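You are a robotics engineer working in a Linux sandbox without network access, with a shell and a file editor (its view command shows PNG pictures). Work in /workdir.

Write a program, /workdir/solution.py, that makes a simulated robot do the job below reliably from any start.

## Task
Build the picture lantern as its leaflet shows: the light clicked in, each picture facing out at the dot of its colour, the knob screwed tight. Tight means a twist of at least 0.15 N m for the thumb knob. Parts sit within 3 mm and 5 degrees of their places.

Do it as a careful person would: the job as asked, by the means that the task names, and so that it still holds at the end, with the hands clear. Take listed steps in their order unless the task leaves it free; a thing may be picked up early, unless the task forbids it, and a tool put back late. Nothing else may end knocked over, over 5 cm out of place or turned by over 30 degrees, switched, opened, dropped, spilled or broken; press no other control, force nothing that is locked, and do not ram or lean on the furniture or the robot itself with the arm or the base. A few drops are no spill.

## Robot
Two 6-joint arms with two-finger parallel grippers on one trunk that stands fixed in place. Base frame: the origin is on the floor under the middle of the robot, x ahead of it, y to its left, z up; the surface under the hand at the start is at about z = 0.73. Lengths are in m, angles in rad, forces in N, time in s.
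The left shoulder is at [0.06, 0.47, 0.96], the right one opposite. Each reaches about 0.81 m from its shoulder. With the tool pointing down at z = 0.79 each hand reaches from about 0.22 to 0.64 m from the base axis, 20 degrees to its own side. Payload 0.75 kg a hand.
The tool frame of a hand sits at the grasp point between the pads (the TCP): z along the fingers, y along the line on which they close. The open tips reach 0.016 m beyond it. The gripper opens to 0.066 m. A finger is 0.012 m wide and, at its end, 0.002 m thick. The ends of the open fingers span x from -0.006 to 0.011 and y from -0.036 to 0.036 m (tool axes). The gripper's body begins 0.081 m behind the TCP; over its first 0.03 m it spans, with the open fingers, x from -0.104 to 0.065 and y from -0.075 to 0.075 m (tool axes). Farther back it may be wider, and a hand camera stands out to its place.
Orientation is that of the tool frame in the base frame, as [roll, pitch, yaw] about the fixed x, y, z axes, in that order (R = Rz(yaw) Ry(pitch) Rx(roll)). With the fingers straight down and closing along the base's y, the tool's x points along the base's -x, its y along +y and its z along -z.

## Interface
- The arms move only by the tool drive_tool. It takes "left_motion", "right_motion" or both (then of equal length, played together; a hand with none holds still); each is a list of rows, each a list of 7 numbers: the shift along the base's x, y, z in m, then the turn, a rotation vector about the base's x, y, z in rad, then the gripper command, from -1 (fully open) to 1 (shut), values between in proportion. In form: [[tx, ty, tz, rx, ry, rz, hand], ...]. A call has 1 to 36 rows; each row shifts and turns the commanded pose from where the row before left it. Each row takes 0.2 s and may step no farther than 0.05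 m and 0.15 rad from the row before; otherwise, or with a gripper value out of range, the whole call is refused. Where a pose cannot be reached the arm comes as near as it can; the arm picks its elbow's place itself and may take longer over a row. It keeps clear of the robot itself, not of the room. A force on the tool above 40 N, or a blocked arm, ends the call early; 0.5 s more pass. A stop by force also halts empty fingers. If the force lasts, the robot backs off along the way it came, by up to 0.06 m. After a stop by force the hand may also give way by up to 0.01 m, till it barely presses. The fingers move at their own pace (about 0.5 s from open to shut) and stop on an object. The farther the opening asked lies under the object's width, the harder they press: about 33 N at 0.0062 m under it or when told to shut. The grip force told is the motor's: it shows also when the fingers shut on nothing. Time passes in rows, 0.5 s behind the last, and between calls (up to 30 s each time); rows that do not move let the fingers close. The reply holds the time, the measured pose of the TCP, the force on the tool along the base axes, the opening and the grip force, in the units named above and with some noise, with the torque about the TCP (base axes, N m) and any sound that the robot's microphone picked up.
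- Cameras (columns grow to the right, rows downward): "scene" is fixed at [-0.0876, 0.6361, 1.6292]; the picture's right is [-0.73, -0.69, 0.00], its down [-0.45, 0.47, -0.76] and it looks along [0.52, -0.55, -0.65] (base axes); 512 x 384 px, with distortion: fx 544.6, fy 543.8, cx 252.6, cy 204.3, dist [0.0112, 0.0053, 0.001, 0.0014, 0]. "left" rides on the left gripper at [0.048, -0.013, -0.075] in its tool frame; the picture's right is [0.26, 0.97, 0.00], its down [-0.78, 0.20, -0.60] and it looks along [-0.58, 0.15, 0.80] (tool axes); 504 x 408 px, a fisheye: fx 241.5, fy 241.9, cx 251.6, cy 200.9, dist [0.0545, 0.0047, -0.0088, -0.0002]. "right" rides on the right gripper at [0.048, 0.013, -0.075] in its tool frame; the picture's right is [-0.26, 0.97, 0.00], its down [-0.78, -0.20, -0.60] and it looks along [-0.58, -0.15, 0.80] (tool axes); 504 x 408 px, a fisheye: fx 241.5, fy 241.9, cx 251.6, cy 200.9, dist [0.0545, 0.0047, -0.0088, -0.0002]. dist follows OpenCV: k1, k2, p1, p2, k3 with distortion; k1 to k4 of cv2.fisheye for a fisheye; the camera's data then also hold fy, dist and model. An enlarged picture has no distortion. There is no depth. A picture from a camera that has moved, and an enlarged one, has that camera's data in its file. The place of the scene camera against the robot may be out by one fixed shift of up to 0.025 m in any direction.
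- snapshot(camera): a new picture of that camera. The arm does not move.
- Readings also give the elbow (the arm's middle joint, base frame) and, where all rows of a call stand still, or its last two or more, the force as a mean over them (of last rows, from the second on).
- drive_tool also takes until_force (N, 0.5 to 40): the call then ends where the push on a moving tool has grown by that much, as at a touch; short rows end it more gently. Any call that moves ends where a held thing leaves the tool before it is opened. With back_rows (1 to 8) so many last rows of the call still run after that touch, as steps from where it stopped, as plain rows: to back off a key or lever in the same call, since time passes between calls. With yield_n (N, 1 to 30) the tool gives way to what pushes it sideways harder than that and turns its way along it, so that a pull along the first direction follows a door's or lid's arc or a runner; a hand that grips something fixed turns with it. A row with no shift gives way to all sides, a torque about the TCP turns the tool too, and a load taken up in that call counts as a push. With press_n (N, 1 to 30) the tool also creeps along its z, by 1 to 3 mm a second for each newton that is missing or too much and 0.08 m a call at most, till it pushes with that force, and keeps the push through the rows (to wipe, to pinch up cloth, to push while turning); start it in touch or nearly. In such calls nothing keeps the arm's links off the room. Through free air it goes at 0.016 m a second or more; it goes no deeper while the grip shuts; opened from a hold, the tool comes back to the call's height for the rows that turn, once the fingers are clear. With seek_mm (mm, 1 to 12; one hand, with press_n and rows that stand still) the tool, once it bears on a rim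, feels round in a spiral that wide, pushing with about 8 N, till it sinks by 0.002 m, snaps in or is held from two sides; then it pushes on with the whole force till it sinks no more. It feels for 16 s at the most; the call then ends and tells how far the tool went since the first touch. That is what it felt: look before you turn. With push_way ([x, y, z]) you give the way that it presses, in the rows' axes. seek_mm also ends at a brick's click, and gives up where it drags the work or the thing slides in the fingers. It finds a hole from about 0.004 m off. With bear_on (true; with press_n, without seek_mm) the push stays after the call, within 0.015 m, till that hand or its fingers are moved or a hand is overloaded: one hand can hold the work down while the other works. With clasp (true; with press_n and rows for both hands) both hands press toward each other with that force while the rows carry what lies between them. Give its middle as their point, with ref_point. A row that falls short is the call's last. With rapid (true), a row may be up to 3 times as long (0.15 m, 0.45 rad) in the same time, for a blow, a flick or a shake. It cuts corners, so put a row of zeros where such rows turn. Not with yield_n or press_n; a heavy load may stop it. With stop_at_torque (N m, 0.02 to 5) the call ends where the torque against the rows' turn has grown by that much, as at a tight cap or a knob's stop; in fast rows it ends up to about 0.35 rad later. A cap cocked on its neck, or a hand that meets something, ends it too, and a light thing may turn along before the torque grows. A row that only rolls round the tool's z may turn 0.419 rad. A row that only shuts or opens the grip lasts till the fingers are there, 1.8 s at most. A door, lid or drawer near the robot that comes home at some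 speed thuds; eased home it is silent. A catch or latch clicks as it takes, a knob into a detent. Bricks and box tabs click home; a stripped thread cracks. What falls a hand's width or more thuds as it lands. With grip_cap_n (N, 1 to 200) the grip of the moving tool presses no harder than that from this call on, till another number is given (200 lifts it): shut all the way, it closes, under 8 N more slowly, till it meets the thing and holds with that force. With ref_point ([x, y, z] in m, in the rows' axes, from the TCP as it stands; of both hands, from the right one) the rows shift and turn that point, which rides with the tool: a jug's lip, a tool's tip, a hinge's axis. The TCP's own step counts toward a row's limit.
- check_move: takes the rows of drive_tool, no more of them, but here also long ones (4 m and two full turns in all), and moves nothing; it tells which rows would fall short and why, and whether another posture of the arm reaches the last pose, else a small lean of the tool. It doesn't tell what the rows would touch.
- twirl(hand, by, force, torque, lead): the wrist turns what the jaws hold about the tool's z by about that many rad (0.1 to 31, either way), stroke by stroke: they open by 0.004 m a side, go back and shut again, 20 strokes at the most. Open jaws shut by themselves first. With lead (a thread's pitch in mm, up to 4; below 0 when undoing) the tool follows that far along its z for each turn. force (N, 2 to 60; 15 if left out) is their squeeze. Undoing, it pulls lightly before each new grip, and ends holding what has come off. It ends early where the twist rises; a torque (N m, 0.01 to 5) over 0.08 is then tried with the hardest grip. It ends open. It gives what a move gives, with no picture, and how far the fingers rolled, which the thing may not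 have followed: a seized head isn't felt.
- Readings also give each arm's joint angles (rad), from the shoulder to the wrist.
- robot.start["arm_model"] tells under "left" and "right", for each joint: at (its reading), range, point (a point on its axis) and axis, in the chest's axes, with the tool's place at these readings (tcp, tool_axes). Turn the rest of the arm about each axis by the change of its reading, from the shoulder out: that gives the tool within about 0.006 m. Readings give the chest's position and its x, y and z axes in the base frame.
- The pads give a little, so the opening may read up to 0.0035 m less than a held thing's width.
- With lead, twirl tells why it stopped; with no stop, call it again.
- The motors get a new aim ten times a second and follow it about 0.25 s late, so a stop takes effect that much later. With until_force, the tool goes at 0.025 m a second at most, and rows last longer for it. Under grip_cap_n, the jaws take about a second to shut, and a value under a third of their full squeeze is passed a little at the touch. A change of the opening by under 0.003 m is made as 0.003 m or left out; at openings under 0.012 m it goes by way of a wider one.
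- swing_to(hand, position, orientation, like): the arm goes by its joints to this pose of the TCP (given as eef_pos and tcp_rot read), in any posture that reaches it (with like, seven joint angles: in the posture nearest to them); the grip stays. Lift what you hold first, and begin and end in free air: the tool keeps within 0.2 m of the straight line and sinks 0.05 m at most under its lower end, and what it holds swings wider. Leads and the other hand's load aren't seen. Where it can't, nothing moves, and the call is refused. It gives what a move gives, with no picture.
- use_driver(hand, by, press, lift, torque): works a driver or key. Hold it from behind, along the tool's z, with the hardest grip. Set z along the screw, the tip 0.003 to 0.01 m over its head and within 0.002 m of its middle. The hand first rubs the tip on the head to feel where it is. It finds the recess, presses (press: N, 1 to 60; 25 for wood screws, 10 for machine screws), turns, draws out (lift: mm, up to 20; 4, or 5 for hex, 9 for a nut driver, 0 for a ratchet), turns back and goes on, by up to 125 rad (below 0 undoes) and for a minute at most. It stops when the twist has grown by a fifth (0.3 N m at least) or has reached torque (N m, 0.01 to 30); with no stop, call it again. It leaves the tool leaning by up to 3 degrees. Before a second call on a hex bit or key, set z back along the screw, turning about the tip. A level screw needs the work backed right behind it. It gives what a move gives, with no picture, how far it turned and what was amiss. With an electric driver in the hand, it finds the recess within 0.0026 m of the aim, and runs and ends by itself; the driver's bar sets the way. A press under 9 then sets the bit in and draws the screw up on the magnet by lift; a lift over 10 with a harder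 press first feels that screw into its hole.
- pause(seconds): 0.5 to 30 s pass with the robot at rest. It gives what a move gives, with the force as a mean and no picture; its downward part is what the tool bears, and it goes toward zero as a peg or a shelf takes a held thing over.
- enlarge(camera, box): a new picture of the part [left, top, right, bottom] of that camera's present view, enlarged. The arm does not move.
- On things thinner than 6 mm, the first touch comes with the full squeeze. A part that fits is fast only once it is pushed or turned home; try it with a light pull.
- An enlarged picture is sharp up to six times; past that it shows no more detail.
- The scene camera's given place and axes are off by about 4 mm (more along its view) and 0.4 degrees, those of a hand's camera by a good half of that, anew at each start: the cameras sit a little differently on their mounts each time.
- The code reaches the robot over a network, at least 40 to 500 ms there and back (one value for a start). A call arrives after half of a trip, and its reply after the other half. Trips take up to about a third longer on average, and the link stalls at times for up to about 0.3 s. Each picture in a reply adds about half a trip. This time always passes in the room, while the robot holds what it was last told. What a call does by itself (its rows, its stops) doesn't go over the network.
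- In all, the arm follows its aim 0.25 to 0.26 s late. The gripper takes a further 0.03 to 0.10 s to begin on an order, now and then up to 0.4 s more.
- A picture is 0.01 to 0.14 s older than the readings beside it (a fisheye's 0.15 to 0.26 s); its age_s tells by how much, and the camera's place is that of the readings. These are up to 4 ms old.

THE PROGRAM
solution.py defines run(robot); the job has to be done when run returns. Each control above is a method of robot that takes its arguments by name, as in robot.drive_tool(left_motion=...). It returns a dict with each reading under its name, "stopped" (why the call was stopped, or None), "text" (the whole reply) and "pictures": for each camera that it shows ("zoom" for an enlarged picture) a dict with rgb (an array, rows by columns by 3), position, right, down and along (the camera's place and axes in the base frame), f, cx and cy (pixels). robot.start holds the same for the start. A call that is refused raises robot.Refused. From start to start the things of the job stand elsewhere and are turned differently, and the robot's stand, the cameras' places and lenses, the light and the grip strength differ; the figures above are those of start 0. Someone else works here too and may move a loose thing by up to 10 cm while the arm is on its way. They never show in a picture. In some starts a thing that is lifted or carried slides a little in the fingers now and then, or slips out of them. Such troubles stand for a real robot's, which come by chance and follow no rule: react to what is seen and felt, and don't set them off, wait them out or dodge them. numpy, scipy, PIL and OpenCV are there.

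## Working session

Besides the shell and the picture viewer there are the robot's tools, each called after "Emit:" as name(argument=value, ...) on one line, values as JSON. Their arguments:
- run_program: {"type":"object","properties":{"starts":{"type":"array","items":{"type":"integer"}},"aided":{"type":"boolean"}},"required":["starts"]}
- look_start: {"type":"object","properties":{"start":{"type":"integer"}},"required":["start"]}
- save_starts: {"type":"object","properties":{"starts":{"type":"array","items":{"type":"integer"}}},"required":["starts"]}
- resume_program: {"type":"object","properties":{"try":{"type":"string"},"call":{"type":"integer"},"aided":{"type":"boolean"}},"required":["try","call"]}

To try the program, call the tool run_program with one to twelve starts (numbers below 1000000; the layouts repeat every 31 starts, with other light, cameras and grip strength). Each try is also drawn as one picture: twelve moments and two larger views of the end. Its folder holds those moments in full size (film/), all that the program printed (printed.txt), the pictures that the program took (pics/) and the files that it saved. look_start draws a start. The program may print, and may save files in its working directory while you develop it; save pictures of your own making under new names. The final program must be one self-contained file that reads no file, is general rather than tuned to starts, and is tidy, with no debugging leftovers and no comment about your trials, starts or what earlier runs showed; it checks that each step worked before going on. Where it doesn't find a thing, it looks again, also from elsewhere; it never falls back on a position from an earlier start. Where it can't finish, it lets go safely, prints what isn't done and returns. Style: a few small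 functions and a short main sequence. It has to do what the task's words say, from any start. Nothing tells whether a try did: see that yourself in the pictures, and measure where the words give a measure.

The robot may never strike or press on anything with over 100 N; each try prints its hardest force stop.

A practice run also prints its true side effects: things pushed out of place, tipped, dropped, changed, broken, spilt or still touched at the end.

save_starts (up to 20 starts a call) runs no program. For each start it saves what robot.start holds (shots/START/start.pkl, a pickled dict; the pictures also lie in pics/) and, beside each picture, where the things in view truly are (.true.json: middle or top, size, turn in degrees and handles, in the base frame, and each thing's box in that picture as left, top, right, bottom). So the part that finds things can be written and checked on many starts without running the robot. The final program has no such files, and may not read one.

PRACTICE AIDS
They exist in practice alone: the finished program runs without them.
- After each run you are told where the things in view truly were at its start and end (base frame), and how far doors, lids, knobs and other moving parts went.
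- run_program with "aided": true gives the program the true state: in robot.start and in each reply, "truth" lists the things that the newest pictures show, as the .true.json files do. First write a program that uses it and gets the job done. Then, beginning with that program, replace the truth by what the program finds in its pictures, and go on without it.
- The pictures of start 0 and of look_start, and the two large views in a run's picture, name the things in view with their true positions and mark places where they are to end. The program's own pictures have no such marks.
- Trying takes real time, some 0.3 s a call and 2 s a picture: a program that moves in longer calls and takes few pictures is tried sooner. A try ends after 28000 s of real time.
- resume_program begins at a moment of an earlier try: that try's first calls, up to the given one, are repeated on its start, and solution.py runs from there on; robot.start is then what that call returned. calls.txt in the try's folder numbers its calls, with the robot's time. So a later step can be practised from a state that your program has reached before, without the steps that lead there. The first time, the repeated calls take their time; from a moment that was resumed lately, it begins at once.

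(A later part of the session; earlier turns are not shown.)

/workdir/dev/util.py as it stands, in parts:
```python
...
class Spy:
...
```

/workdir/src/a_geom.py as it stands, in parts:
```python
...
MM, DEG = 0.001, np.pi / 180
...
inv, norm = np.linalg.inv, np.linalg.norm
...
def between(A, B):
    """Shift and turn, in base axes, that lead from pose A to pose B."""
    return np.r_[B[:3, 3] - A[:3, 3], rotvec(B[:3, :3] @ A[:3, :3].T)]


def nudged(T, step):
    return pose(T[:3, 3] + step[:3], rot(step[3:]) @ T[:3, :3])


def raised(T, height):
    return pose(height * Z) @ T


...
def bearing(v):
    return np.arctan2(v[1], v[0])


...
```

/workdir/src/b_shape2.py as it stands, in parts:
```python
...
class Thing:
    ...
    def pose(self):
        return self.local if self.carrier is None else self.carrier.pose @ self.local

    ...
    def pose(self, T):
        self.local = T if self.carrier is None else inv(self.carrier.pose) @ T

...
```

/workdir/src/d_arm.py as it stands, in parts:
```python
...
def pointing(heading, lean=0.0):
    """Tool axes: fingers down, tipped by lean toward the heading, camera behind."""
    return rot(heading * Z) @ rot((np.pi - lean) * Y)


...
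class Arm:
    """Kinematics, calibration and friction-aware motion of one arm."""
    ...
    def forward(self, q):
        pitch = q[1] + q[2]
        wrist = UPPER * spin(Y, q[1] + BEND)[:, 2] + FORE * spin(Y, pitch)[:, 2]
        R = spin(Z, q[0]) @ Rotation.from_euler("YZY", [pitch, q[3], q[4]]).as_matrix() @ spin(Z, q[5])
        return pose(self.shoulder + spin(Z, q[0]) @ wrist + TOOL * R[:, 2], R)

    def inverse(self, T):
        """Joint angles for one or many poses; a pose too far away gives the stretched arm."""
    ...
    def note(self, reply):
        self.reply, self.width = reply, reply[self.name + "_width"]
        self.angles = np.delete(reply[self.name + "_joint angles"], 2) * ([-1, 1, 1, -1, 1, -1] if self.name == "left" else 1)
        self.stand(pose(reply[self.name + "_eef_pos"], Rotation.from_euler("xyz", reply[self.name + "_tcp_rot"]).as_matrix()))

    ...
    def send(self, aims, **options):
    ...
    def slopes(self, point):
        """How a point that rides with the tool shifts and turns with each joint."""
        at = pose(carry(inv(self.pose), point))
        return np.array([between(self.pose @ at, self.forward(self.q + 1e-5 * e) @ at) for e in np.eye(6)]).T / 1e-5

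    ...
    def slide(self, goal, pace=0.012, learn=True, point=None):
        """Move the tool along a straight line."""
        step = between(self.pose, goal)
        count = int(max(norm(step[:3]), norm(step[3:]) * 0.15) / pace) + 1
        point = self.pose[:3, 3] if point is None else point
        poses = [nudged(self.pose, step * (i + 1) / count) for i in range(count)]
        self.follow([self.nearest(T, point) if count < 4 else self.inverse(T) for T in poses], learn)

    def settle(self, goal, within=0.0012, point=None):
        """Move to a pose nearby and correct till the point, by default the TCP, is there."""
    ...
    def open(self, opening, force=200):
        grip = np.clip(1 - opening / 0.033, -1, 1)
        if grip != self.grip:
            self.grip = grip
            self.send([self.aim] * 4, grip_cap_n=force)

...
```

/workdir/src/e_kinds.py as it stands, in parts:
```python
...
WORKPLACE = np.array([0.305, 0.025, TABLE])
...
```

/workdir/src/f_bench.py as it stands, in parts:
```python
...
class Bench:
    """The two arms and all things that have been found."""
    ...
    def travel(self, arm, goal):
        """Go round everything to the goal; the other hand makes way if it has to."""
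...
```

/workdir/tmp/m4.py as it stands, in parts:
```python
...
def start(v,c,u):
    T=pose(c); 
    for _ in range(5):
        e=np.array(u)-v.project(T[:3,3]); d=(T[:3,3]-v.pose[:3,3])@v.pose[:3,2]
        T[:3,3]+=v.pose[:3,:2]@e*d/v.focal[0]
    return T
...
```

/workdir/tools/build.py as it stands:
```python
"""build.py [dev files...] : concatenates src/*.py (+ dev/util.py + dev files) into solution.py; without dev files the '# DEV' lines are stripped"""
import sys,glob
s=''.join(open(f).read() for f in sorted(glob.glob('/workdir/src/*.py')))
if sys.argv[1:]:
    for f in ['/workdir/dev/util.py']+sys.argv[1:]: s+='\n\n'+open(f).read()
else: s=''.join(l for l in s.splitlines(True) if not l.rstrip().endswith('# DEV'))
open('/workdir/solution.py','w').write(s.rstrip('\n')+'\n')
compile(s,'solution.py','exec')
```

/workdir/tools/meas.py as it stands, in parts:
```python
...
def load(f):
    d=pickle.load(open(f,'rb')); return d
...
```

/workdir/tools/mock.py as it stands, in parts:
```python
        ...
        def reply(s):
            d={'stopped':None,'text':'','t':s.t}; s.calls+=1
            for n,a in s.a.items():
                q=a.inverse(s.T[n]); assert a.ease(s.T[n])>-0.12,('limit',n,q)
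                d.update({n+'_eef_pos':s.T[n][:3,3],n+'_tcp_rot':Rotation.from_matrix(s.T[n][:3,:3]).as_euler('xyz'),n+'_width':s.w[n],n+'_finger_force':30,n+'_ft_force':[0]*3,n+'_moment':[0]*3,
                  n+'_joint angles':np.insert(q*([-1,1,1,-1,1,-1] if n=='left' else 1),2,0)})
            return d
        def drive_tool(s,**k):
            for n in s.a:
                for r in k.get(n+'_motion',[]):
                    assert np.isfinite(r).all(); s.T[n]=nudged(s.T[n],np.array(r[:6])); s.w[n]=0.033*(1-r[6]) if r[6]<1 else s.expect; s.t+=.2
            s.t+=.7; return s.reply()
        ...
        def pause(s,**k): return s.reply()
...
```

```bash
cd /workdir && cat > tools/mv.py <<'E'
import sys,numpy as np
np.set_printoptions(linewidth=200,suppress=True)
run,name,a,b=sys.argv[1:5]
D=np.array([[float(x) for x in l.split()[1:]] for l in open(f'/workdir/runs/{run}/moves.txt') if l.startswith(name)])
f=lambda v:' '.join('%.0f'%x for x in v*1e3)
for p,d in zip(D,D[1:]):
    if int(a)<=d[0]<=int(b): print(int(d[0]),'dq',f(d[7:13]-p[7:13]),'| E',f(d[1:7]-d[7:13]))
print(D[D[:,0]<=int(b)][-1,7:13].round(2))
E
python3 tools/mv.py 013_start8 right 194 226
```

```text
194 dq 823 219 -576 -11 363 34 | E -2 -10 -14 -2 -1 9
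195 dq -16 62 41 -3 -122 5 | E -4 -9 2 1 -3 7
199 dq 12 41 -1 -13 -8 19 | E 4 -12 1 1 -10 13
200 dq 1 -1 3 -5 -12 14 | E 3 -39 -1 2 -4 7
201 dq -0 -2 -0 1 -7 -1 | E 3 -37 -1 0 2 -2
202 dq 0 -1 1 -3 15 -6 | E 3 -36 -2 2 2 2
203 dq 0 0 -1 5 -5 1 | E 3 -36 -1 -3 -5 12
206 dq 0 -2 2 -3 -2 2 | E 1 -34 -2 -5 -2 8
207 dq -1 1 -1 -1 0 -2 | E 2 -35 -1 -10 -1 9
208 dq 1 1 -2 -15 -1 6 | E 1 -36 0 1 1 3
209 dq -0 -1 0 15 20 -12 | E 2 -35 0 1 -8 4
210 dq 0 -2 3 -9 -29 12 | E 1 -33 -3 -1 -1 6
213 dq -0 0 -2 14 22 -12 | E 1 -32 -4 0 -5 0
214 dq 1 -2 3 -10 -21 3 | E 1 -31 -7 -2 -0 7
215 dq -1 1 -2 6 12 -1 | E 1 -31 -5 1 2 8
216 dq 0 -0 0 -0 0 0 | E 1 -31 -5 -0 0 8
217 dq -0 -1 1 0 1 -0 | E 1 -30 -6 -2 -3 9
220 dq -0 -1 0 -8 -11 -3 | E -0 -29 -7 -0 1 -2
221 dq -0 9 -2 9 15 -7 | E 0 -8 -5 1 -4 4
222 dq 1 -1 1 -2 -9 5 | E -0 -37 -6 -6 -8 11
223 dq -0 -6 -1 -9 -8 -0 | E 0 -34 -6 0 -1 13
224 dq 0 -1 0 12 15 4 | E -0 -34 -6 2 2 10
[1.1  0.77 1.29 0.04 0.92 0.08]
```

```bash
cd /workdir && cat > dev/t4.py <<'E'
def trim(arm,goal,at,db,rows,dither,hold):
    point=(arm.pose@at)[:3,3]
    J=arm.slopes(point)*np.array([1,1,0,.01,.01,.05])[:,None]; e=between(arm.pose@at,goal@at)*np.array([1,1,0,.01,.01,.05])
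    d=np.r_[0,0,0,np.linalg.lstsq(J[:,3:],e,rcond=None)[0]]
    q0=arm.q; s=np.sign(d)*(np.abs(d)>.0007)*db*1e-3
    W=np.array([0,0,0,1,1,1.])
    qs=[q0+d*(i+1)/rows+s for i in range(rows)]
    if dither: qs+=[q0+d+W*a*1e-3 for a in np.repeat(dither,hold)]
    qs+=[qs[-1]]
    arm.send([arm.forward(q-arm.droop) for q in qs])
    return q0+d
def run(robot):
    robot=Spy(robot); bench=Bench(robot); rng=np.random.default_rng(0); at=pose([0,0,0.04])
    V={'db3 r1':(3,1,0,0,1),'db0 r1':(0,1,0,0,.5),'db3 r5':(3,5,0,0,.5),'db1.5 r5':(1.5,5,0,0,.5),'dither1':(0,2,[12,-10,8,-6,4,-2,0],1,.7),'dither2':(0,2,[9,-7,5,-3,0],2,.7)}
    for arm in bench.arms:
        home=pose([0.305,0.025,0.93],pointing(bearing(WORKPLACE-arm.shoulder)))
        bench.travel(arm,home); arm.settle(home)
        for name,(db,rows,dither,hold,gain) in V.items():
            E=[]; arm.settle(home,0.002)
            for k in range(5):
                goal=pose(np.r_[rng.uniform(-2,2,2),0]*MM)@home; es=[]
                for i in range(3):
                    want=trim(arm,goal,at,db,rows,dither,hold); arm.droop[3:]+=gain*(arm.q-want)[3:]
                    es.append(norm(between(arm.pose@at,goal@at)[:2])*1e3)
                E.append(es)
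            print(arm.name,name,np.sqrt((np.array(E)**2).mean(0)))
E
python3 tools/build.py dev/t4.py; python3 tools/mock.py 0 | tail -3
```

```text
right dither1 [0.02 0.01 0.01]
right dither2 [0.02 0.02 0.02]
   calls 193 pics 0 t 389 cpu 1
```

Emit:
run_program(starts=[8,3])

```text
start 8: the program ran to its end; ended at 385 s after 207 calls; force stops 0; side effects: none; picture: runs/014_start8/film.png
truly, at the start (base frame, m): lantern base middle [0.534, 0.051, 0.743], turned -19.0 degrees; corner post middle [0.49, 0.375, 0.79], turned -90.0 degrees; corner post middle [0.49, 0.315, 0.79], turned -90.0 degrees; corner post middle [0.49, 0.255, 0.79], turned -90.0 degrees; corner post middle [0.49, 0.195, 0.79], turned -90.0 degrees; blue picture panel middle [0.633, 0.345, 0.779], turned -90.0 degrees; orange picture panel middle [0.56, 0.345, 0.779], turned -90.0 degrees; green picture panel middle [0.56, 0.225, 0.779], turned -90.0 degrees; purple picture panel middle [0.633, 0.225, 0.779], turned -90.0 degrees; light globe middle [0.415, -0.083, 0.751], turned 59.0 degrees; ceiling plate middle [0.561, -0.196, 0.772], turned 87.0 degrees; lantern roof middle [0.662, -0.401, 0.762], turned -30.0 degrees; light module middle [0.49, -0.335, 0.752], turned 180.0 degrees; thumb knob middle [0.434, -0.174, 0.746], turned 79.0 degrees; lantern wall board middle [0.56, 0.285, 0.738], turned -90.0 degrees; lantern roof board middle [0.56, -0.245, 0.738], turned -90.0 degrees
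truly, at the end (base frame, m): lantern base middle [0.534, 0.051, 0.743], turned -19.0 degrees; corner post middle [0.49, 0.375, 0.79], turned -90.0 degrees; corner post middle [0.49, 0.315, 0.79], turned -90.0 degrees; corner post middle [0.49, 0.255, 0.79], turned -90.0 degrees; corner post middle [0.49, 0.195, 0.79], turned -90.0 degrees; blue picture panel middle [0.633, 0.345, 0.779], turned -90.0 degrees; orange picture panel middle [0.56, 0.345, 0.779], turned -90.0 degrees; green picture panel middle [0.56, 0.225, 0.779], turned -90.0 degrees; purple picture panel middle [0.633, 0.225, 0.779], turned -90.0 degrees; light globe middle [0.415, -0.083, 0.751], turned 59.0 degrees; ceiling plate middle [0.561, -0.196, 0.772], turned 87.0 degrees; lantern roof middle [0.662, -0.401, 0.762], turned -30.0 degrees; light module middle [0.49, -0.335, 0.752], turned 180.0 degrees; thumb knob middle [0.434, -0.174, 0.746], turned 79.0 degrees; lantern wall board middle [0.56, 0.285, 0.738], turned -90.0 degrees; lantern roof board middle [0.56, -0.245, 0.738], turned -90.0 degrees
left db3 r1 [1.19 1.28 1.17]
left db0 r1 [1.52 1.25 1.03]
left db3 r5 [1.15 1.06 1.38]
left db1.5 r5 [1.11 1.2  0.47]
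left dither1 [0.99 1.07 1.8 ]
left dither2 [1.35 2.91 1.77]
right db3 r1 [3.02 1.76 1.74]
right db0 r1 [1.71 1.11 0.85]
right db3 r5 [3.36 3.   3.13]
right db1.5 r5 [2.91 3.47 3.16]
right dither1 [2.27 2.2  2.4 ]
right dither2 [1.28 1.47 1.35]

start 3: the program ran to its end; ended at 433 s after 209 calls; force stops 0; side effects: none; picture: runs/014_start3/film.png
truly, at the start (base frame, m): lantern base middle [0.598, 0.068, 0.743], turned -23.0 degrees; corner post middle [0.49, 0.425, 0.79], turned -90.0 degrees; corner post middle [0.49, 0.365, 0.79], turned -90.0 degrees; corner post middle [0.49, 0.305, 0.79], turned -90.0 degrees; corner post middle [0.49, 0.245, 0.79], turned -90.0 degrees; blue picture panel middle [0.632, 0.395, 0.779], turned -90.0 degrees; orange picture panel middle [0.56, 0.395, 0.779], turned -90.0 degrees; green picture panel middle [0.56, 0.275, 0.779], turned -90.0 degrees; purple picture panel middle [0.632, 0.275, 0.779], turned -90.0 degrees; light globe middle [0.464, -0.182, 0.768], turned -175.0 degrees; ceiling plate middle [0.6, -0.12, 0.772], turned -90.0 degrees; lantern roof middle [0.661, -0.288, 0.764], turned 103.0 degrees; light module middle [0.49, -0.285, 0.752], turned 180.0 degrees; thumb knob middle [0.433, -0.083, 0.739], turned -28.0 degrees
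truly, at the end (base frame, m): lantern base middle [0.598, 0.068, 0.743], turned -23.0 degrees; corner post middle [0.49, 0.425, 0.79], turned -90.0 degrees; corner post middle [0.49, 0.365, 0.79], turned -90.0 degrees; corner post middle [0.49, 0.305, 0.79], turned -90.0 degrees; corner post middle [0.49, 0.245, 0.79], turned -90.0 degrees; blue picture panel middle [0.632, 0.395, 0.779], turned -90.0 degrees; orange picture panel middle [0.56, 0.395, 0.779], turned -90.0 degrees; green picture panel middle [0.56, 0.275, 0.779], turned -90.0 degrees; purple picture panel middle [0.632, 0.275, 0.779], turned -90.0 degrees; light globe middle [0.464, -0.182, 0.768], turned -175.0 degrees; ceiling plate middle [0.6, -0.12, 0.772], turned -90.0 degrees; lantern roof middle [0.661, -0.288, 0.764], turned 103.0 degrees; light module middle [0.49, -0.285, 0.752], turned 180.0 degrees; thumb knob middle [0.433, -0.083, 0.739], turned -28.0 degrees; lantern roof board middle [0.56, -0.195, 0.738], turned -90.0 degrees; lantern wall board middle [0.56, 0.335, 0.738], turned -90.0 degrees
left db3 r1 [1.63 1.69 1.15]
left db0 r1 [1.13 1.32 0.75]
left db3 r5 [0.87 0.94 0.88]
left db1.5 r5 [1.08 1.99 1.05]
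left dither1 [1.11 0.64 1.19]
left dither2 [1.93 1.73 2.01]
right db3 r1 [1.41 1.38 1.76]
right db0 r1 [1.41 2.06 1.39]
right db3 r5 [1.66 1.79 1.54]
right db1.5 r5 [1.05 0.68 0.92]
right dither1 [1.08 1.1  1.63]
right dither2 [2.78 1.3  1.8 ]
```

```bash
cd /workdir && cat > tmp/w.py <<'E'
import sys,numpy as np
np.set_printoptions(linewidth=200,suppress=True)
D=np.array([[float(x) for x in l.split()[1:]] for l in open('/workdir/runs/014_start8/moves.txt') if l.startswith('right')])
f=lambda v:' '.join('%4.1f'%x for x in v*1e3)
for i in range(40,56):
    p,d=D[i-1],D[i]; print(int(d[0]),'dc',f(d[1:7]-p[1:7]),'|dq',f(d[7:13]-p[7:13]),'|E',f((d[1:7]-d[7:13])[3:]))
E
python3 tmp/w.py; sed -n 145,150p runs/014_start8/calls.txt; ls runs/005_start0 runs/006_start1 runs/007_start0 | tr '\n' ' '
```

```text
140 dc -0.5  0.4 -9.2 -1.2  7.4 -0.4 |dq  0.2  1.1 -2.7 -4.0  3.6  0.1 |E -4.5 -5.6  5.8
141 dc  0.2  1.1 -2.7 -0.3  3.7  0.0 |dq -0.2 -1.0  0.1  0.0  0.9 -0.2 |E -4.8 -2.8  6.0
142 dc  4.3 19.9 60.6  9.9 -50.5 -3.3 |dq  0.2  7.9 57.4  7.0 -54.3 -3.3 |E -1.9  1.1  6.0
143 dc -4.5 -13.0 -9.0 -10.0  7.1 10.6 |dq -0.1 -1.0 -11.6 -7.0 15.5  3.9 |E -4.9 -7.4 12.7
144 dc -0.1 -1.0 -11.6  7.8 -1.2 -3.1 |dq -0.4 -0.7 -13.7  4.0  3.4  1.6 |E -1.1 -12.0  8.1
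145 dc -0.4 -0.7 -13.7 -2.4 16.9 -4.3 |dq -0.2 -1.2 -9.2  0.0  9.4 -0.3 |E -3.5 -4.4  4.0
146 dc -0.2 -1.2 -9.2  9.2  6.0 -1.1 |dq  0.4  1.9 -11.4  5.0  6.5  0.4 |E  0.8 -5.0  2.6
147 dc  0.4  1.9 -11.4 -3.2 10.0 -0.8 |dq  0.4 -2.6 -15.1 -1.0  7.7  0.3 |E -1.4 -2.6  1.4
148 dc  0.4 -2.6 -15.1  2.9 15.8 -0.9 |dq -0.6 -0.5 -15.2  4.2 24.7 -1.5 |E -2.7 -11.5  2.0
149 dc -0.6 -0.5 -15.2 -5.0 11.8 -0.7 |dq -0.9  0.1 -4.7 -1.0 -5.4  0.0 |E -6.6  5.7  1.3
150 dc -0.9  0.1 -4.7  8.3 10.9 -1.3 |dq  0.9  1.4 -16.1  3.0 23.7  0.1 |E -1.4 -7.1 -0.1
151 dc  0.9  1.4 -16.1 -8.3 11.3 -0.2 |dq -0.6 -0.5 -22.4 -2.0 11.9  0.3 |E -7.6 -7.6 -0.7
152 dc -0.6 -0.5 -22.4 -1.9 12.9 -1.5 |dq -0.1 -1.7 -5.3 -5.2  3.9 -1.5 |E -4.4  1.3 -0.6
153 dc -0.1 -1.7 -5.3  7.7  8.4 -0.4 |dq  0.2 -0.0 -22.9  5.4 16.0 -4.4 |E -2.1 -6.3  3.3
154 dc  0.2 -0.0 -22.9 -7.5 17.4  7.9 |dq -1.1 -3.8 -18.2 -8.4 20.0  3.0 |E -1.2 -8.9  8.3
155 dc -1.1 -3.8 -18.2 18.9 20.4  0.8 |dq  0.8  2.0 -21.9 13.2 14.8  3.5 |E  4.5 -3.3  5.6
145 241.6 s drive_tool
146 243.4 s drive_tool
147 245.2 s drive_tool
148 247.0 s drive_tool
149 248.8 s drive_tool
150 250.6 s drive_tool
runs/005_start0: calls.txt film film.png fr3.pkl fr3.png fr6.pkl fr6.png fr9.pkl fr9.png left0.pkl left0.png left1.pkl left1.png left10.pkl left10.png left11.pkl left11.png left12.pkl left12.png left13.pkl left13.png left14.pkl left14.png left15.pkl left15.png left2.pkl left2.png left3.pkl left3.png left4.pkl left4.png left5.pkl left5.png left6.pkl left6.png left7.pkl left7.png left8.pkl left8.png left9.pkl left9.png pics printed.txt right0.pkl right0.png right1.pkl right1.png right10.pkl right10.png right11.pkl right11.png right12.pkl right12.png right13.pkl right13.png right14.pkl right14.png right15.pkl right15.png right2.pkl right2.png right3.pkl right3.png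 right4.pkl right4.png right5.pkl right5.png right6.pkl right6.png right7.pkl right7.png right8.pkl right8.png right9.pkl right9.png solution.py truth.pkl  runs/006_start1: calls.txt film film.png fr.pkl fr3.pkl fr3.png fr6.pkl fr6.png fr9.pkl fr9.png g0.pkl g0.png g1.pkl g1.png g2.pkl g2.png pics printed.txt solution.py truth.pkl w-0.3.pkl w-0.3.png w0.4.pkl w0.4.png w1.pkl w1.png  runs/007_start0: calls.txt film film.png fr.pkl pics printed.txt solution.py 
```

```bash
cd /workdir && cat > dev/t4.py <<'E'
def trim(arm,goal,at,db,rows,dither,hold):
    point=(arm.pose@at)[:3,3]
    J=arm.slopes(point)*np.array([1,1,0,.01,.01,.05])[:,None]; e=between(arm.pose@at,goal@at)*np.array([1,1,0,.01,.01,.05])
    d=np.r_[0,0,0,np.linalg.lstsq(J[:,3:],e,rcond=None)[0]]; d*=np.abs(d)>.0007
    c0=arm.inverse(arm.aim); way=np.where(d!=0,np.sign(d),arm.way); s=(way-arm.way)*db*1e-3; arm.way=way
    W=np.array([0,0,0,1,1,1.])
    qs=[c0+d*(i+1)/rows+s for i in range(rows)]
    if dither: qs+=[c0+d+W*a*1e-3 for a in np.repeat(dither,hold)]
    arm.send([arm.forward(q) for q in qs+qs[-1:]])
def run(robot):
    robot=Spy(robot); bench=Bench(robot); rng=np.random.default_rng(0); at=pose([0,0,0.04])
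    V={'db3 r1':(3,1,0,0),'db0 r1':(0,1,0,0),'db3 r5':(3,5,0,0),'db1.5 r3':(1.5,3,0,0),'dither1':(0,2,[10,-8,6,-4,2,0],1)}
    for arm in bench.arms:
        home=pose([0.305,0.025,0.93],pointing(bearing(WORKPLACE-arm.shoulder)))
        bench.travel(arm,home); arm.settle(home)
        for name,v in V.items():
            E=[]; centre=arm.pose
            for k in range(5):
                goal=pose(np.r_[rng.uniform(-2,2,2),0]*MM)@centre; es=[]
                for i in range(3):
                    trim(arm,goal,at,*v); es.append(norm(between(arm.pose@at,goal@at)[:2])*1e3)
                E.append(es)
            print(arm.name,name,np.sqrt((np.array(E)**2).mean(0)))
        for k in range(3):
            arm.slide(raised(arm.pose,0.02)); arm.slide(raised(arm.pose,-0.008)); o=[]
            for i in range(5):
                J=arm.slopes((arm.pose@at)[:3,3]); P=(arm.pose@at)[:3,3]
                d=np.zeros(6); d[[1,3,4]]=np.linalg.solve(J[:3,[1,3,4]],[0,0,-0.003]); c0=arm.inverse(arm.aim)
                arm.send([arm.forward(c0+d*u) for u in (.25,.5,.75,1,1)]); o.append(((arm.pose@at)[:3,3]-P)*1e3)
            print('down',np.array(o).round(1).tolist())
E
python3 tools/build.py dev/t4.py; python3 tools/mock.py 0 | tail -1
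```

```text
   calls 200 pics 0 t 332 cpu 0
```

Emit:
run_program(starts=[8])

```text
start 8: the program ran to its end; ended at 316 s after 205 calls; force stops 0; side effects: none; picture: runs/015_start8/film.png
truly, at the start (base frame, m): lantern base middle [0.534, 0.051, 0.743], turned -19.0 degrees; corner post middle [0.49, 0.375, 0.79], turned -90.0 degrees; corner post middle [0.49, 0.315, 0.79], turned -90.0 degrees; corner post middle [0.49, 0.255, 0.79], turned -90.0 degrees; corner post middle [0.49, 0.195, 0.79], turned -90.0 degrees; blue picture panel middle [0.633, 0.345, 0.779], turned -90.0 degrees; orange picture panel middle [0.56, 0.345, 0.779], turned -90.0 degrees; green picture panel middle [0.56, 0.225, 0.779], turned -90.0 degrees; purple picture panel middle [0.633, 0.225, 0.779], turned -90.0 degrees; light globe middle [0.415, -0.083, 0.751], turned 59.0 degrees; ceiling plate middle [0.561, -0.196, 0.772], turned 87.0 degrees; lantern roof middle [0.662, -0.401, 0.762], turned -30.0 degrees; light module middle [0.49, -0.335, 0.752], turned 180.0 degrees; thumb knob middle [0.434, -0.174, 0.746], turned 79.0 degrees; lantern wall board middle [0.56, 0.285, 0.738], turned -90.0 degrees; lantern roof board middle [0.56, -0.245, 0.738], turned -90.0 degrees
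truly, at the end (base frame, m): lantern base middle [0.534, 0.051, 0.743], turned -19.0 degrees; corner post middle [0.49, 0.375, 0.79], turned -90.0 degrees; corner post middle [0.49, 0.315, 0.79], turned -90.0 degrees; corner post middle [0.49, 0.255, 0.79], turned -90.0 degrees; corner post middle [0.49, 0.195, 0.79], turned -90.0 degrees; blue picture panel middle [0.633, 0.345, 0.779], turned -90.0 degrees; orange picture panel middle [0.56, 0.345, 0.779], turned -90.0 degrees; green picture panel middle [0.56, 0.225, 0.779], turned -90.0 degrees; purple picture panel middle [0.633, 0.225, 0.779], turned -90.0 degrees; light globe middle [0.415, -0.083, 0.751], turned 59.0 degrees; ceiling plate middle [0.561, -0.196, 0.772], turned 87.0 degrees; lantern roof middle [0.662, -0.401, 0.762], turned -30.0 degrees; light module middle [0.49, -0.335, 0.752], turned 180.0 degrees; thumb knob middle [0.434, -0.174, 0.746], turned 79.0 degrees; lantern wall board middle [0.56, 0.285, 0.738], turned -90.0 degrees; lantern roof board middle [0.56, -0.245, 0.738], turned -90.0 degrees
left db3 r1 [1.53 1.11 1.15]
left db0 r1 [1.23 0.87 0.93]
left db3 r5 [1.85 1.55 1.31]
left db1.5 r3 [1.02 1.38 0.67]
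left dither1 [1.24 0.64 1.55]
down [[0.2, -0.3, -2.7], [-0.4, 0.8, -3.5], [-1.9, 3.3, -5.8], [1.0, -2.0, -1.5], [-0.2, 0.6, -3.7]]
down [[-0.1, 0.6, -4.1], [-1.4, 2.6, -6.4], [0.6, -1.1, -0.9], [0.3, -1.1, -1.9], [-1.4, 3.2, -6.5]]
down [[-0.3, 0.2, -4.1], [0.1, 0.1, -2.5], [0.1, -0.1, -2.0], [-1.4, 2.2, -8.8], [0.3, -0.4, -0.8]]
right db3 r1 [1.94 1.68 1.85]
right db0 r1 [2.71 1.23 0.98]
right db3 r5 [1.13 1.42 1.09]
right db1.5 r3 [1.41 1.22 0.62]
right dither1 [0.83 1.22 1.6 ]
down [[-0.2, -0.6, -3.5], [-1.0, -0.8, 2.6], [1.0, 1.9, -0.1], [-0.4, -0.9, 2.2], [0.3, 0.7, -2.3]]
down [[0.2, 0.3, 0.2], [-1.0, -1.3, 1.3], [1.6, 2.1, -0.4], [-1.3, -2.1, -0.8], [1.3, 2.4, -0.8]]
down [[-0.2, -0.6, -3.4], [-0.7, -0.0, 4.1], [0.7, -0.6, -2.8], [-0.2, 0.7, 3.2], [-0.3, -0.2, -3.6]]
```

```bash
cd /workdir && sed -i 's/014_start8/015_start8/; s/range(40,56)/list(range(48,58))+list(range(len(D)-12,len(D)))/; s/f((d\[1:7\]-d\[7:13\])\[3:\])/f(d[1:7]-d[7:13])/' tmp/w.py; python3 tmp/w.py
```

```text
149 dc  0.0  0.0  0.0  2.5 -14.8  0.0 |dq -0.2 -0.4 -3.1  5.1 -3.6  3.9 |E  1.0 -23.2 11.3 -0.1 -16.5  6.6
150 dc  0.0  0.0  0.0 -8.1 -2.0 -10.2 |dq -0.9  0.9 -2.2 -1.1 -8.7 -7.0 |E  1.9 -24.1 13.5 -7.1 -9.9  3.4
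151 dc  0.0  0.0  0.0  7.0 14.6  8.0 |dq  0.4 -0.0 -0.4  1.0 15.4  0.5 |E  1.5 -24.1 13.9 -1.0 -10.7 10.9
152 dc  0.0  0.0  0.0 -15.7 -6.9  1.9 |dq -0.2  5.2 -12.0 -2.9  6.8  2.8 |E  1.7 -29.3 25.9 -13.8 -24.3  9.9
153 dc  0.0  0.0  0.0 -6.4  8.8 -7.1 |dq  0.2  0.5  0.9 -9.2  2.7  0.9 |E  1.5 -29.8 25.0 -11.1 -18.2  2.0
154 dc  0.0  0.0  0.0  8.2 -6.8 -1.8 |dq -0.5 -2.9 10.9  1.9 -17.0 -2.4 |E  2.0 -26.9 14.2 -4.8 -8.0  2.7
155 dc  0.0  0.0  0.0 -6.9 -1.9  0.0 |dq  0.2  3.1 -4.7 -4.1  3.6 -2.9 |E  1.8 -30.0 18.8 -7.5 -13.5  5.6
156 dc  0.0  0.0  0.0  0.0 -1.6  6.1 |dq  0.1 -1.5  2.4 -2.9  2.0  3.0 |E  1.7 -28.5 16.4 -4.6 -17.1  8.7
157 dc  0.0  0.0  0.0  5.5 -5.7  0.0 |dq -0.7  0.2 -1.1  4.0 -4.0 -0.6 |E  2.5 -28.7 17.5 -3.1 -18.8  9.3
158 dc  0.0  0.0  0.0  5.7 -3.2  0.0 |dq  0.4 -0.3  2.1  1.0 -8.8  0.5 |E  2.0 -28.4 15.4  1.6 -13.1  8.8
194 dc  0.0  5.5  0.0  0.0 -1.1  0.0 |dq -0.2 -0.8  0.7 -0.0 -1.9 -1.2 |E  0.7 -48.1 34.8 -7.8 -21.5  0.6
195 dc  0.0  5.5  0.0  0.0 -1.1  0.0 |dq -0.4 -2.3  0.0  2.0  7.3 -0.1 |E  1.1 -40.3 34.8 -9.8 -29.9  0.7
196 dc  0.0  5.5  0.0 -0.0 -1.1  0.0 |dq -0.1  2.9 -4.3 -2.0 -7.6 -0.4 |E  1.1 -37.8 39.0 -7.9 -23.4  1.1
197 dc  0.0  5.4  0.0  0.0 -1.1  0.0 |dq  0.4  0.8  1.6 -0.1  8.7  0.5 |E  0.7 -33.1 37.5 -7.8 -33.2  0.6
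198 dc  0.0  5.5  0.0  0.0 -1.1  0.0 |dq -0.5  0.2  2.1  1.1 -13.2 -0.5 |E  1.3 -27.8 35.4 -8.9 -21.1  1.1
199 dc -0.8 19.0 -121.6  1.1 89.0 -1.1 |dq  0.4 28.0 -131.0  1.2 103.0  1.4 |E  0.1 -36.8 44.7 -8.9 -35.0 -1.3
200 dc  0.0 -37.8 67.3 -0.1 -43.5 -0.3 |dq -0.8 -11.6 55.7 -1.1 -44.1 -1.3 |E  0.9 -63.0 56.4 -7.9 -34.5 -0.3
201 dc  0.0  5.4  0.0  0.0 -0.8  0.0 |dq  0.8 -6.7 24.0 -2.0 -16.3  0.4 |E  0.1 -50.9 32.4 -5.9 -19.0 -0.7
202 dc  0.0  5.4  0.0  0.0 -0.9  0.0 |dq -0.2  1.5 -16.5  3.0 15.1  0.4 |E  0.3 -46.9 48.9 -8.9 -35.0 -1.1
203 dc  0.0  5.4  0.0  0.0 -0.8  0.0 |dq -0.3 -2.8 14.7 -3.0 -10.9  0.1 |E  0.6 -38.7 34.2 -5.9 -24.9 -1.2
204 dc  0.0  5.5  0.0  0.0 -0.9  0.0 |dq  0.5  7.8 -25.4  1.0 17.6  0.8 |E  0.1 -41.0 59.6 -6.9 -43.4 -2.0
205 dc  0.0  5.4  0.0  0.0 -0.8  0.0 |dq -0.5  0.9 10.5  1.9 -7.4 -1.2 |E  0.5 -36.5 49.1 -8.9 -36.9 -0.8
```

```bash
cd /workdir && cat > dev/t4.py <<'E'
def run(robot):
    robot=Spy(robot); bench=Bench(robot); arm=bench.right
    home=pose([0.305,0.025,0.93],pointing(bearing(WORKPLACE-arm.shoulder)))
    bench.travel(arm,home)
    def series(name,f,n):
        o=[]; q0=arm.q
        for i in range(n):
            arm.note(f(i)); o.append((arm.q-q0)*1e3)
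        o=np.array(o).round().astype(int); print(name,*['j%d %s'%(j,' '.join(map(str,o[:,j]))) for j in (1,2,3,4)],sep=' | ')
    row=lambda *v:[*v,*[0]*(6-len(v)),-1]
    series('pause',lambda i:robot.pause(seconds=0.5),8)
    series('zero1',lambda i:robot.drive_tool(right_motion=[row()]),8)
    series('zero5',lambda i:robot.drive_tool(right_motion=[row()]*5),6)
    series('roll',lambda i:robot.drive_tool(right_motion=[row(0,0,0,0,0,0.002)]),8)
    series('pause',lambda i:robot.pause(seconds=0.5),6)
    series('down1',lambda i:robot.drive_tool(right_motion=[row(0,0,-0.001)]),16)
    series('pause',lambda i:robot.pause(seconds=0.5),6)
    series('down5',lambda i:robot.drive_tool(right_motion=[row(0,0,-0.0004)]*5),12)
    series('out',lambda i:robot.drive_tool(right_motion=[row(0.00024,0.00044)]),14)
    series('in',lambda i:robot.drive_tool(right_motion=[row(-0.00024,-0.00044)]),16)
    print(arm.reply['text'][:900])
E
python3 tools/build.py dev/t4.py; python3 tools/mock.py 0 | tail -1
```

```text
   calls 102 pics 0 t 91 cpu 0
```

Emit:
run_program(starts=[8])

```text
start 8: the program ran to its end; ended at 105 s after 102 calls; force stops 0; side effects: none; picture: runs/016_start8/film.png
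truly, at the start (base frame, m): lantern base middle [0.534, 0.051, 0.743], turned -19.0 degrees; corner post middle [0.49, 0.375, 0.79], turned -90.0 degrees; corner post middle [0.49, 0.315, 0.79], turned -90.0 degrees; corner post middle [0.49, 0.255, 0.79], turned -90.0 degrees; corner post middle [0.49, 0.195, 0.79], turned -90.0 degrees; blue picture panel middle [0.633, 0.345, 0.779], turned -90.0 degrees; orange picture panel middle [0.56, 0.345, 0.779], turned -90.0 degrees; green picture panel middle [0.56, 0.225, 0.779], turned -90.0 degrees; purple picture panel middle [0.633, 0.225, 0.779], turned -90.0 degrees; light globe middle [0.415, -0.083, 0.751], turned 59.0 degrees; ceiling plate middle [0.561, -0.196, 0.772], turned 87.0 degrees; lantern roof middle [0.662, -0.401, 0.762], turned -30.0 degrees; light module middle [0.49, -0.335, 0.752], turned 180.0 degrees; thumb knob middle [0.434, -0.174, 0.746], turned 79.0 degrees; lantern wall board middle [0.56, 0.285, 0.738], turned -90.0 degrees; lantern roof board middle [0.56, -0.245, 0.738], turned -90.0 degrees
truly, at the end (base frame, m): lantern base middle [0.534, 0.051, 0.743], turned -19.0 degrees; corner post middle [0.49, 0.375, 0.79], turned -90.0 degrees; corner post middle [0.49, 0.315, 0.79], turned -90.0 degrees; corner post middle [0.49, 0.255, 0.79], turned -90.0 degrees; corner post middle [0.49, 0.195, 0.79], turned -90.0 degrees; blue picture panel middle [0.633, 0.345, 0.779], turned -90.0 degrees; orange picture panel middle [0.56, 0.345, 0.779], turned -90.0 degrees; green picture panel middle [0.56, 0.225, 0.779], turned -90.0 degrees; purple picture panel middle [0.633, 0.225, 0.779], turned -90.0 degrees; light globe middle [0.415, -0.083, 0.751], turned 59.0 degrees; ceiling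 plate middle [0.561, -0.196, 0.772], turned 87.0 degrees; lantern roof middle [0.662, -0.401, 0.762], turned -30.0 degrees; light module middle [0.49, -0.335, 0.752], turned 180.0 degrees; thumb knob middle [0.434, -0.174, 0.746], turned 79.0 degrees; lantern wall board middle [0.56, 0.285, 0.738], turned -90.0 degrees; lantern roof board middle [0.56, -0.245, 0.738], turned -90.0 degrees
pause | j1 1 1 2 3 3 3 3 3 | j2 -1 -3 -4 -5 -5 -6 -6 -6 | j3 0 0 0 0 0 0 0 0 | j4 1 1 2 2 2 3 3 3
zero1 | j1 0 1 1 1 1 1 1 1 | j2 0 -1 -1 -1 -2 -2 -2 -1 | j3 0 0 0 0 0 0 0 0 | j4 0 0 0 0 1 1 1 0
zero5 | j1 1 1 1 1 1 2 | j2 -1 -1 -1 -1 -1 -3 | j3 0 0 0 0 0 0 | j4 1 0 0 0 0 1
roll | j1 0 0 0 0 -1 -1 1 0 | j2 0 0 1 2 3 3 0 1 | j3 0 0 0 0 2 2 1 3 | j4 0 0 -1 -4 -4 -4 -2 -3
pause | j1 -1 0 -2 -2 -3 0 | j2 1 1 6 6 7 3 | j3 0 0 -5 -5 -5 -5 | j4 -1 -1 -5 -5 -5 -2
down1 | j1 0 0 1 0 -1 -1 -1 -1 0 -1 -1 -1 0 1 0 1 | j2 4 5 13 15 16 23 29 30 30 38 42 44 41 49 50 56 | j3 0 0 0 0 0 0 0 0 0 0 0 0 0 0 0 0 | j4 -7 -9 -12 -13 -16 -22 -28 -29 -29 -37 -42 -42 -41 -48 -50 -55
pause | j1 0 -1 -1 -1 -1 -1 | j2 0 2 2 1 0 0 | j3 2 2 2 2 2 2 | j4 7 5 5 5 6 6
down5 | j1 0 -1 1 0 0 0 0 0 2 3 4 3 | j2 0 9 11 16 23 31 33 41 41 48 48 56 | j3 0 0 0 0 0 0 0 0 0 0 0 0 | j4 -2 -15 -19 -26 -32 -40 -44 -51 -55 -62 -63 -73
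out | j1 0 0 0 5 5 11 12 19 18 19 24 25 27 28 | j2 1 1 1 0 -1 -14 -15 -25 -24 -26 -37 -39 -41 -45 | j3 0 0 0 0 0 0 0 0 0 0 0 0 0 0 | j4 0 0 -1 4 5 11 12 15 13 15 20 21 21 23
in | j1 1 1 1 2 2 1 1 1 1 2 1 1 -2 -2 -7 -8 | j2 -2 -2 -2 -4 1 10 9 18 18 20 25 30 45 41 51 53 | j3 0 0 0 0 0 0 2 1 1 1 1 1 1 1 1 1 | j4 1 1 1 0 -2 -8 -7 -11 -11 -11 -14 -15 -25 -21 -26 -27
t: 104.9
left_eef_pos: [0.4703, 0.3203, 0.9705]
left_tcp_rot: [3.133, -0.019, 3.136]
left_ft_force: [-1.0, -0.1, -0.4]
left_moment: [0.01, 0.03, 0.01]
left_width: 0.0659
left_finger_force: 0.0
left_joint angles: [0.351, 0.305, 0.0, 1.461, -0.002, 1.398, 0.344]
left_elbow: [0.198, 0.4201, 1.2281]
right_eef_pos: [0.3049, 0.0232, 0.8787]
right_tcp_rot: [3.142, -0.018, -2.01]
right_ft_force: [5.2, 10.9, -0.3]
right_moment: [-0.09, 0.03, -0.02]
right_width: 0.0659
right_finger_force: 0.0
right_joint angles: [1.11, 0.806, 0.0, 0.918, 0.0, 1.435, -0.021]
right_elbow: [0.175, -0.2389, 1.1251]
right joints allow a turn about the tool's z of: [2.967, -2.967]
chest position: [0.0003, 0.0001, 0.96]
chest axes: [[1.0, 0.0, 0.0], [0.0, 1.0, 0.0], [0.0, 0.0, 1.0]]
```

```bash
cd /workdir && cat > tmp/k4.py <<'E'
exec(open('/workdir/tools/meas.py').read())
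st=load('shots/8/start.pkl')
class R: start=st
A={n:Arm(R,n) for n in('left','right')}
for f in sorted(glob.glob('runs/013_start8/v/*.pkl'))[-34:]:
    d=load(f); a=A[d['armname']]
    if a.name=='left': continue
    rd=nudged(d['read'],-d['lag']); F=a.forward(d['angles'])
    print(f[-8:-4],'reply-FK',(between(F,rd)*1e3).round(1),'pic-FK',(between(F,d['read'])*1e3).round(1))
E
python3 tmp/k4.py
```

```text
0171 reply-FK [-0.9  0.1  0.4  0.7  0.9  1.1] pic-FK [-0.7  0.3  0.4  0.4  0.9  2.3]
0174 reply-FK [-0.7  0.1  0.4  1.1 -0.5 -1.2] pic-FK [-0.9  0.1  0.5 -1.  -3.1  0.2]
0177 reply-FK [-0.4 -0.2  0.2  0.8 -0.4 -0.9] pic-FK [-0.6 -0.3  0.2  0.3 -1.3 -0.4]
0179 reply-FK [-1.  -0.2  0.  -0.1 -0.2 -0. ] pic-FK [-1.3 -0.2  0.   0.3 -0.1  0.3]
0190 reply-FK [-0.3 -0.4  0.8 -0.1 -2.1 -0.1] pic-FK [-0.4 -0.7  0.9  0.5 -2.7 -0.4]
0196 reply-FK [-0.7 -0.3  0.3  1.8  0.4 -2.8] pic-FK [-0.5 -0.3  0.2  1.2  1.8 -1.3]
0197 reply-FK [-0.5 -0.3  0.2  1.2  1.8 -1.3] pic-FK [-0.5 -0.3  0.2  1.1  1.9 -1.4]
0204 reply-FK [-0.6 -0.2  0.5  0.7  0.5 -1.8] pic-FK [-0.2 -0.5  0.5  0.5  1.1 -0. ]
0211 reply-FK [-0.8 -0.7 -0.4 -0.3  0.6 -1.7] pic-FK [-0.8 -0.5 -0.2 -0.6  2.8 -0.3]
0218 reply-FK [-0.5 -0.7 -0.4 -0.4 -0.7 -0.8] pic-FK [-0.4 -0.9 -0.4 -0.7  1.7 -0.1]
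0225 reply-FK [-0.4 -0.1  0.3  1.7 -0.9 -2.2] pic-FK [-0.3 -0.3  0.1  1.5  1.7 -0.7]
0232 reply-FK [-0.2 -0.5  0.1  0.8 -0.4 -1.2] pic-FK [-0.1 -0.4  0.1  0.3  1.7 -0.1]
0244 reply-FK [-0.1 -0.3  0.3  3.1 -0.9 -2.1] pic-FK [-0.1 -0.1  0.1  1.9  1.1 -0.2]
0252 reply-FK [-0.5 -0.3  0.1  0.9 -1.7  0. ] pic-FK [-0.5 -0.6 -0.   0.2  1.1  0.7]
0259 reply-FK [ 0.3 -0.3  1.   1.1 -0.9 -1.1] pic-FK [ 0.4 -0.3  0.7  2.1 -0.4 -1.1]
0266 reply-FK [-0.6 -0.6 -0.3 -1.7  0.4 -2.4] pic-FK [-0.5 -0.6 -0.2 -0.9  2.  -0.7]
0273 reply-FK [-0.2 -0.3  0.1  1.1 -0.1 -0.4] pic-FK [-0.2 -0.3  0.   0.7  0.9  0.7]
0280 reply-FK [-0.6  0.1  0.4 -0.  -1.1  0.9] pic-FK [-0.7 -0.3  0.3  0.7  0.1  0.7]
0293 reply-FK [-0.7 -0.2  0.2  1.3 -1.   0.7] pic-FK [-0.5 -0.   0.3  0.7 -0.1  1.1]
```

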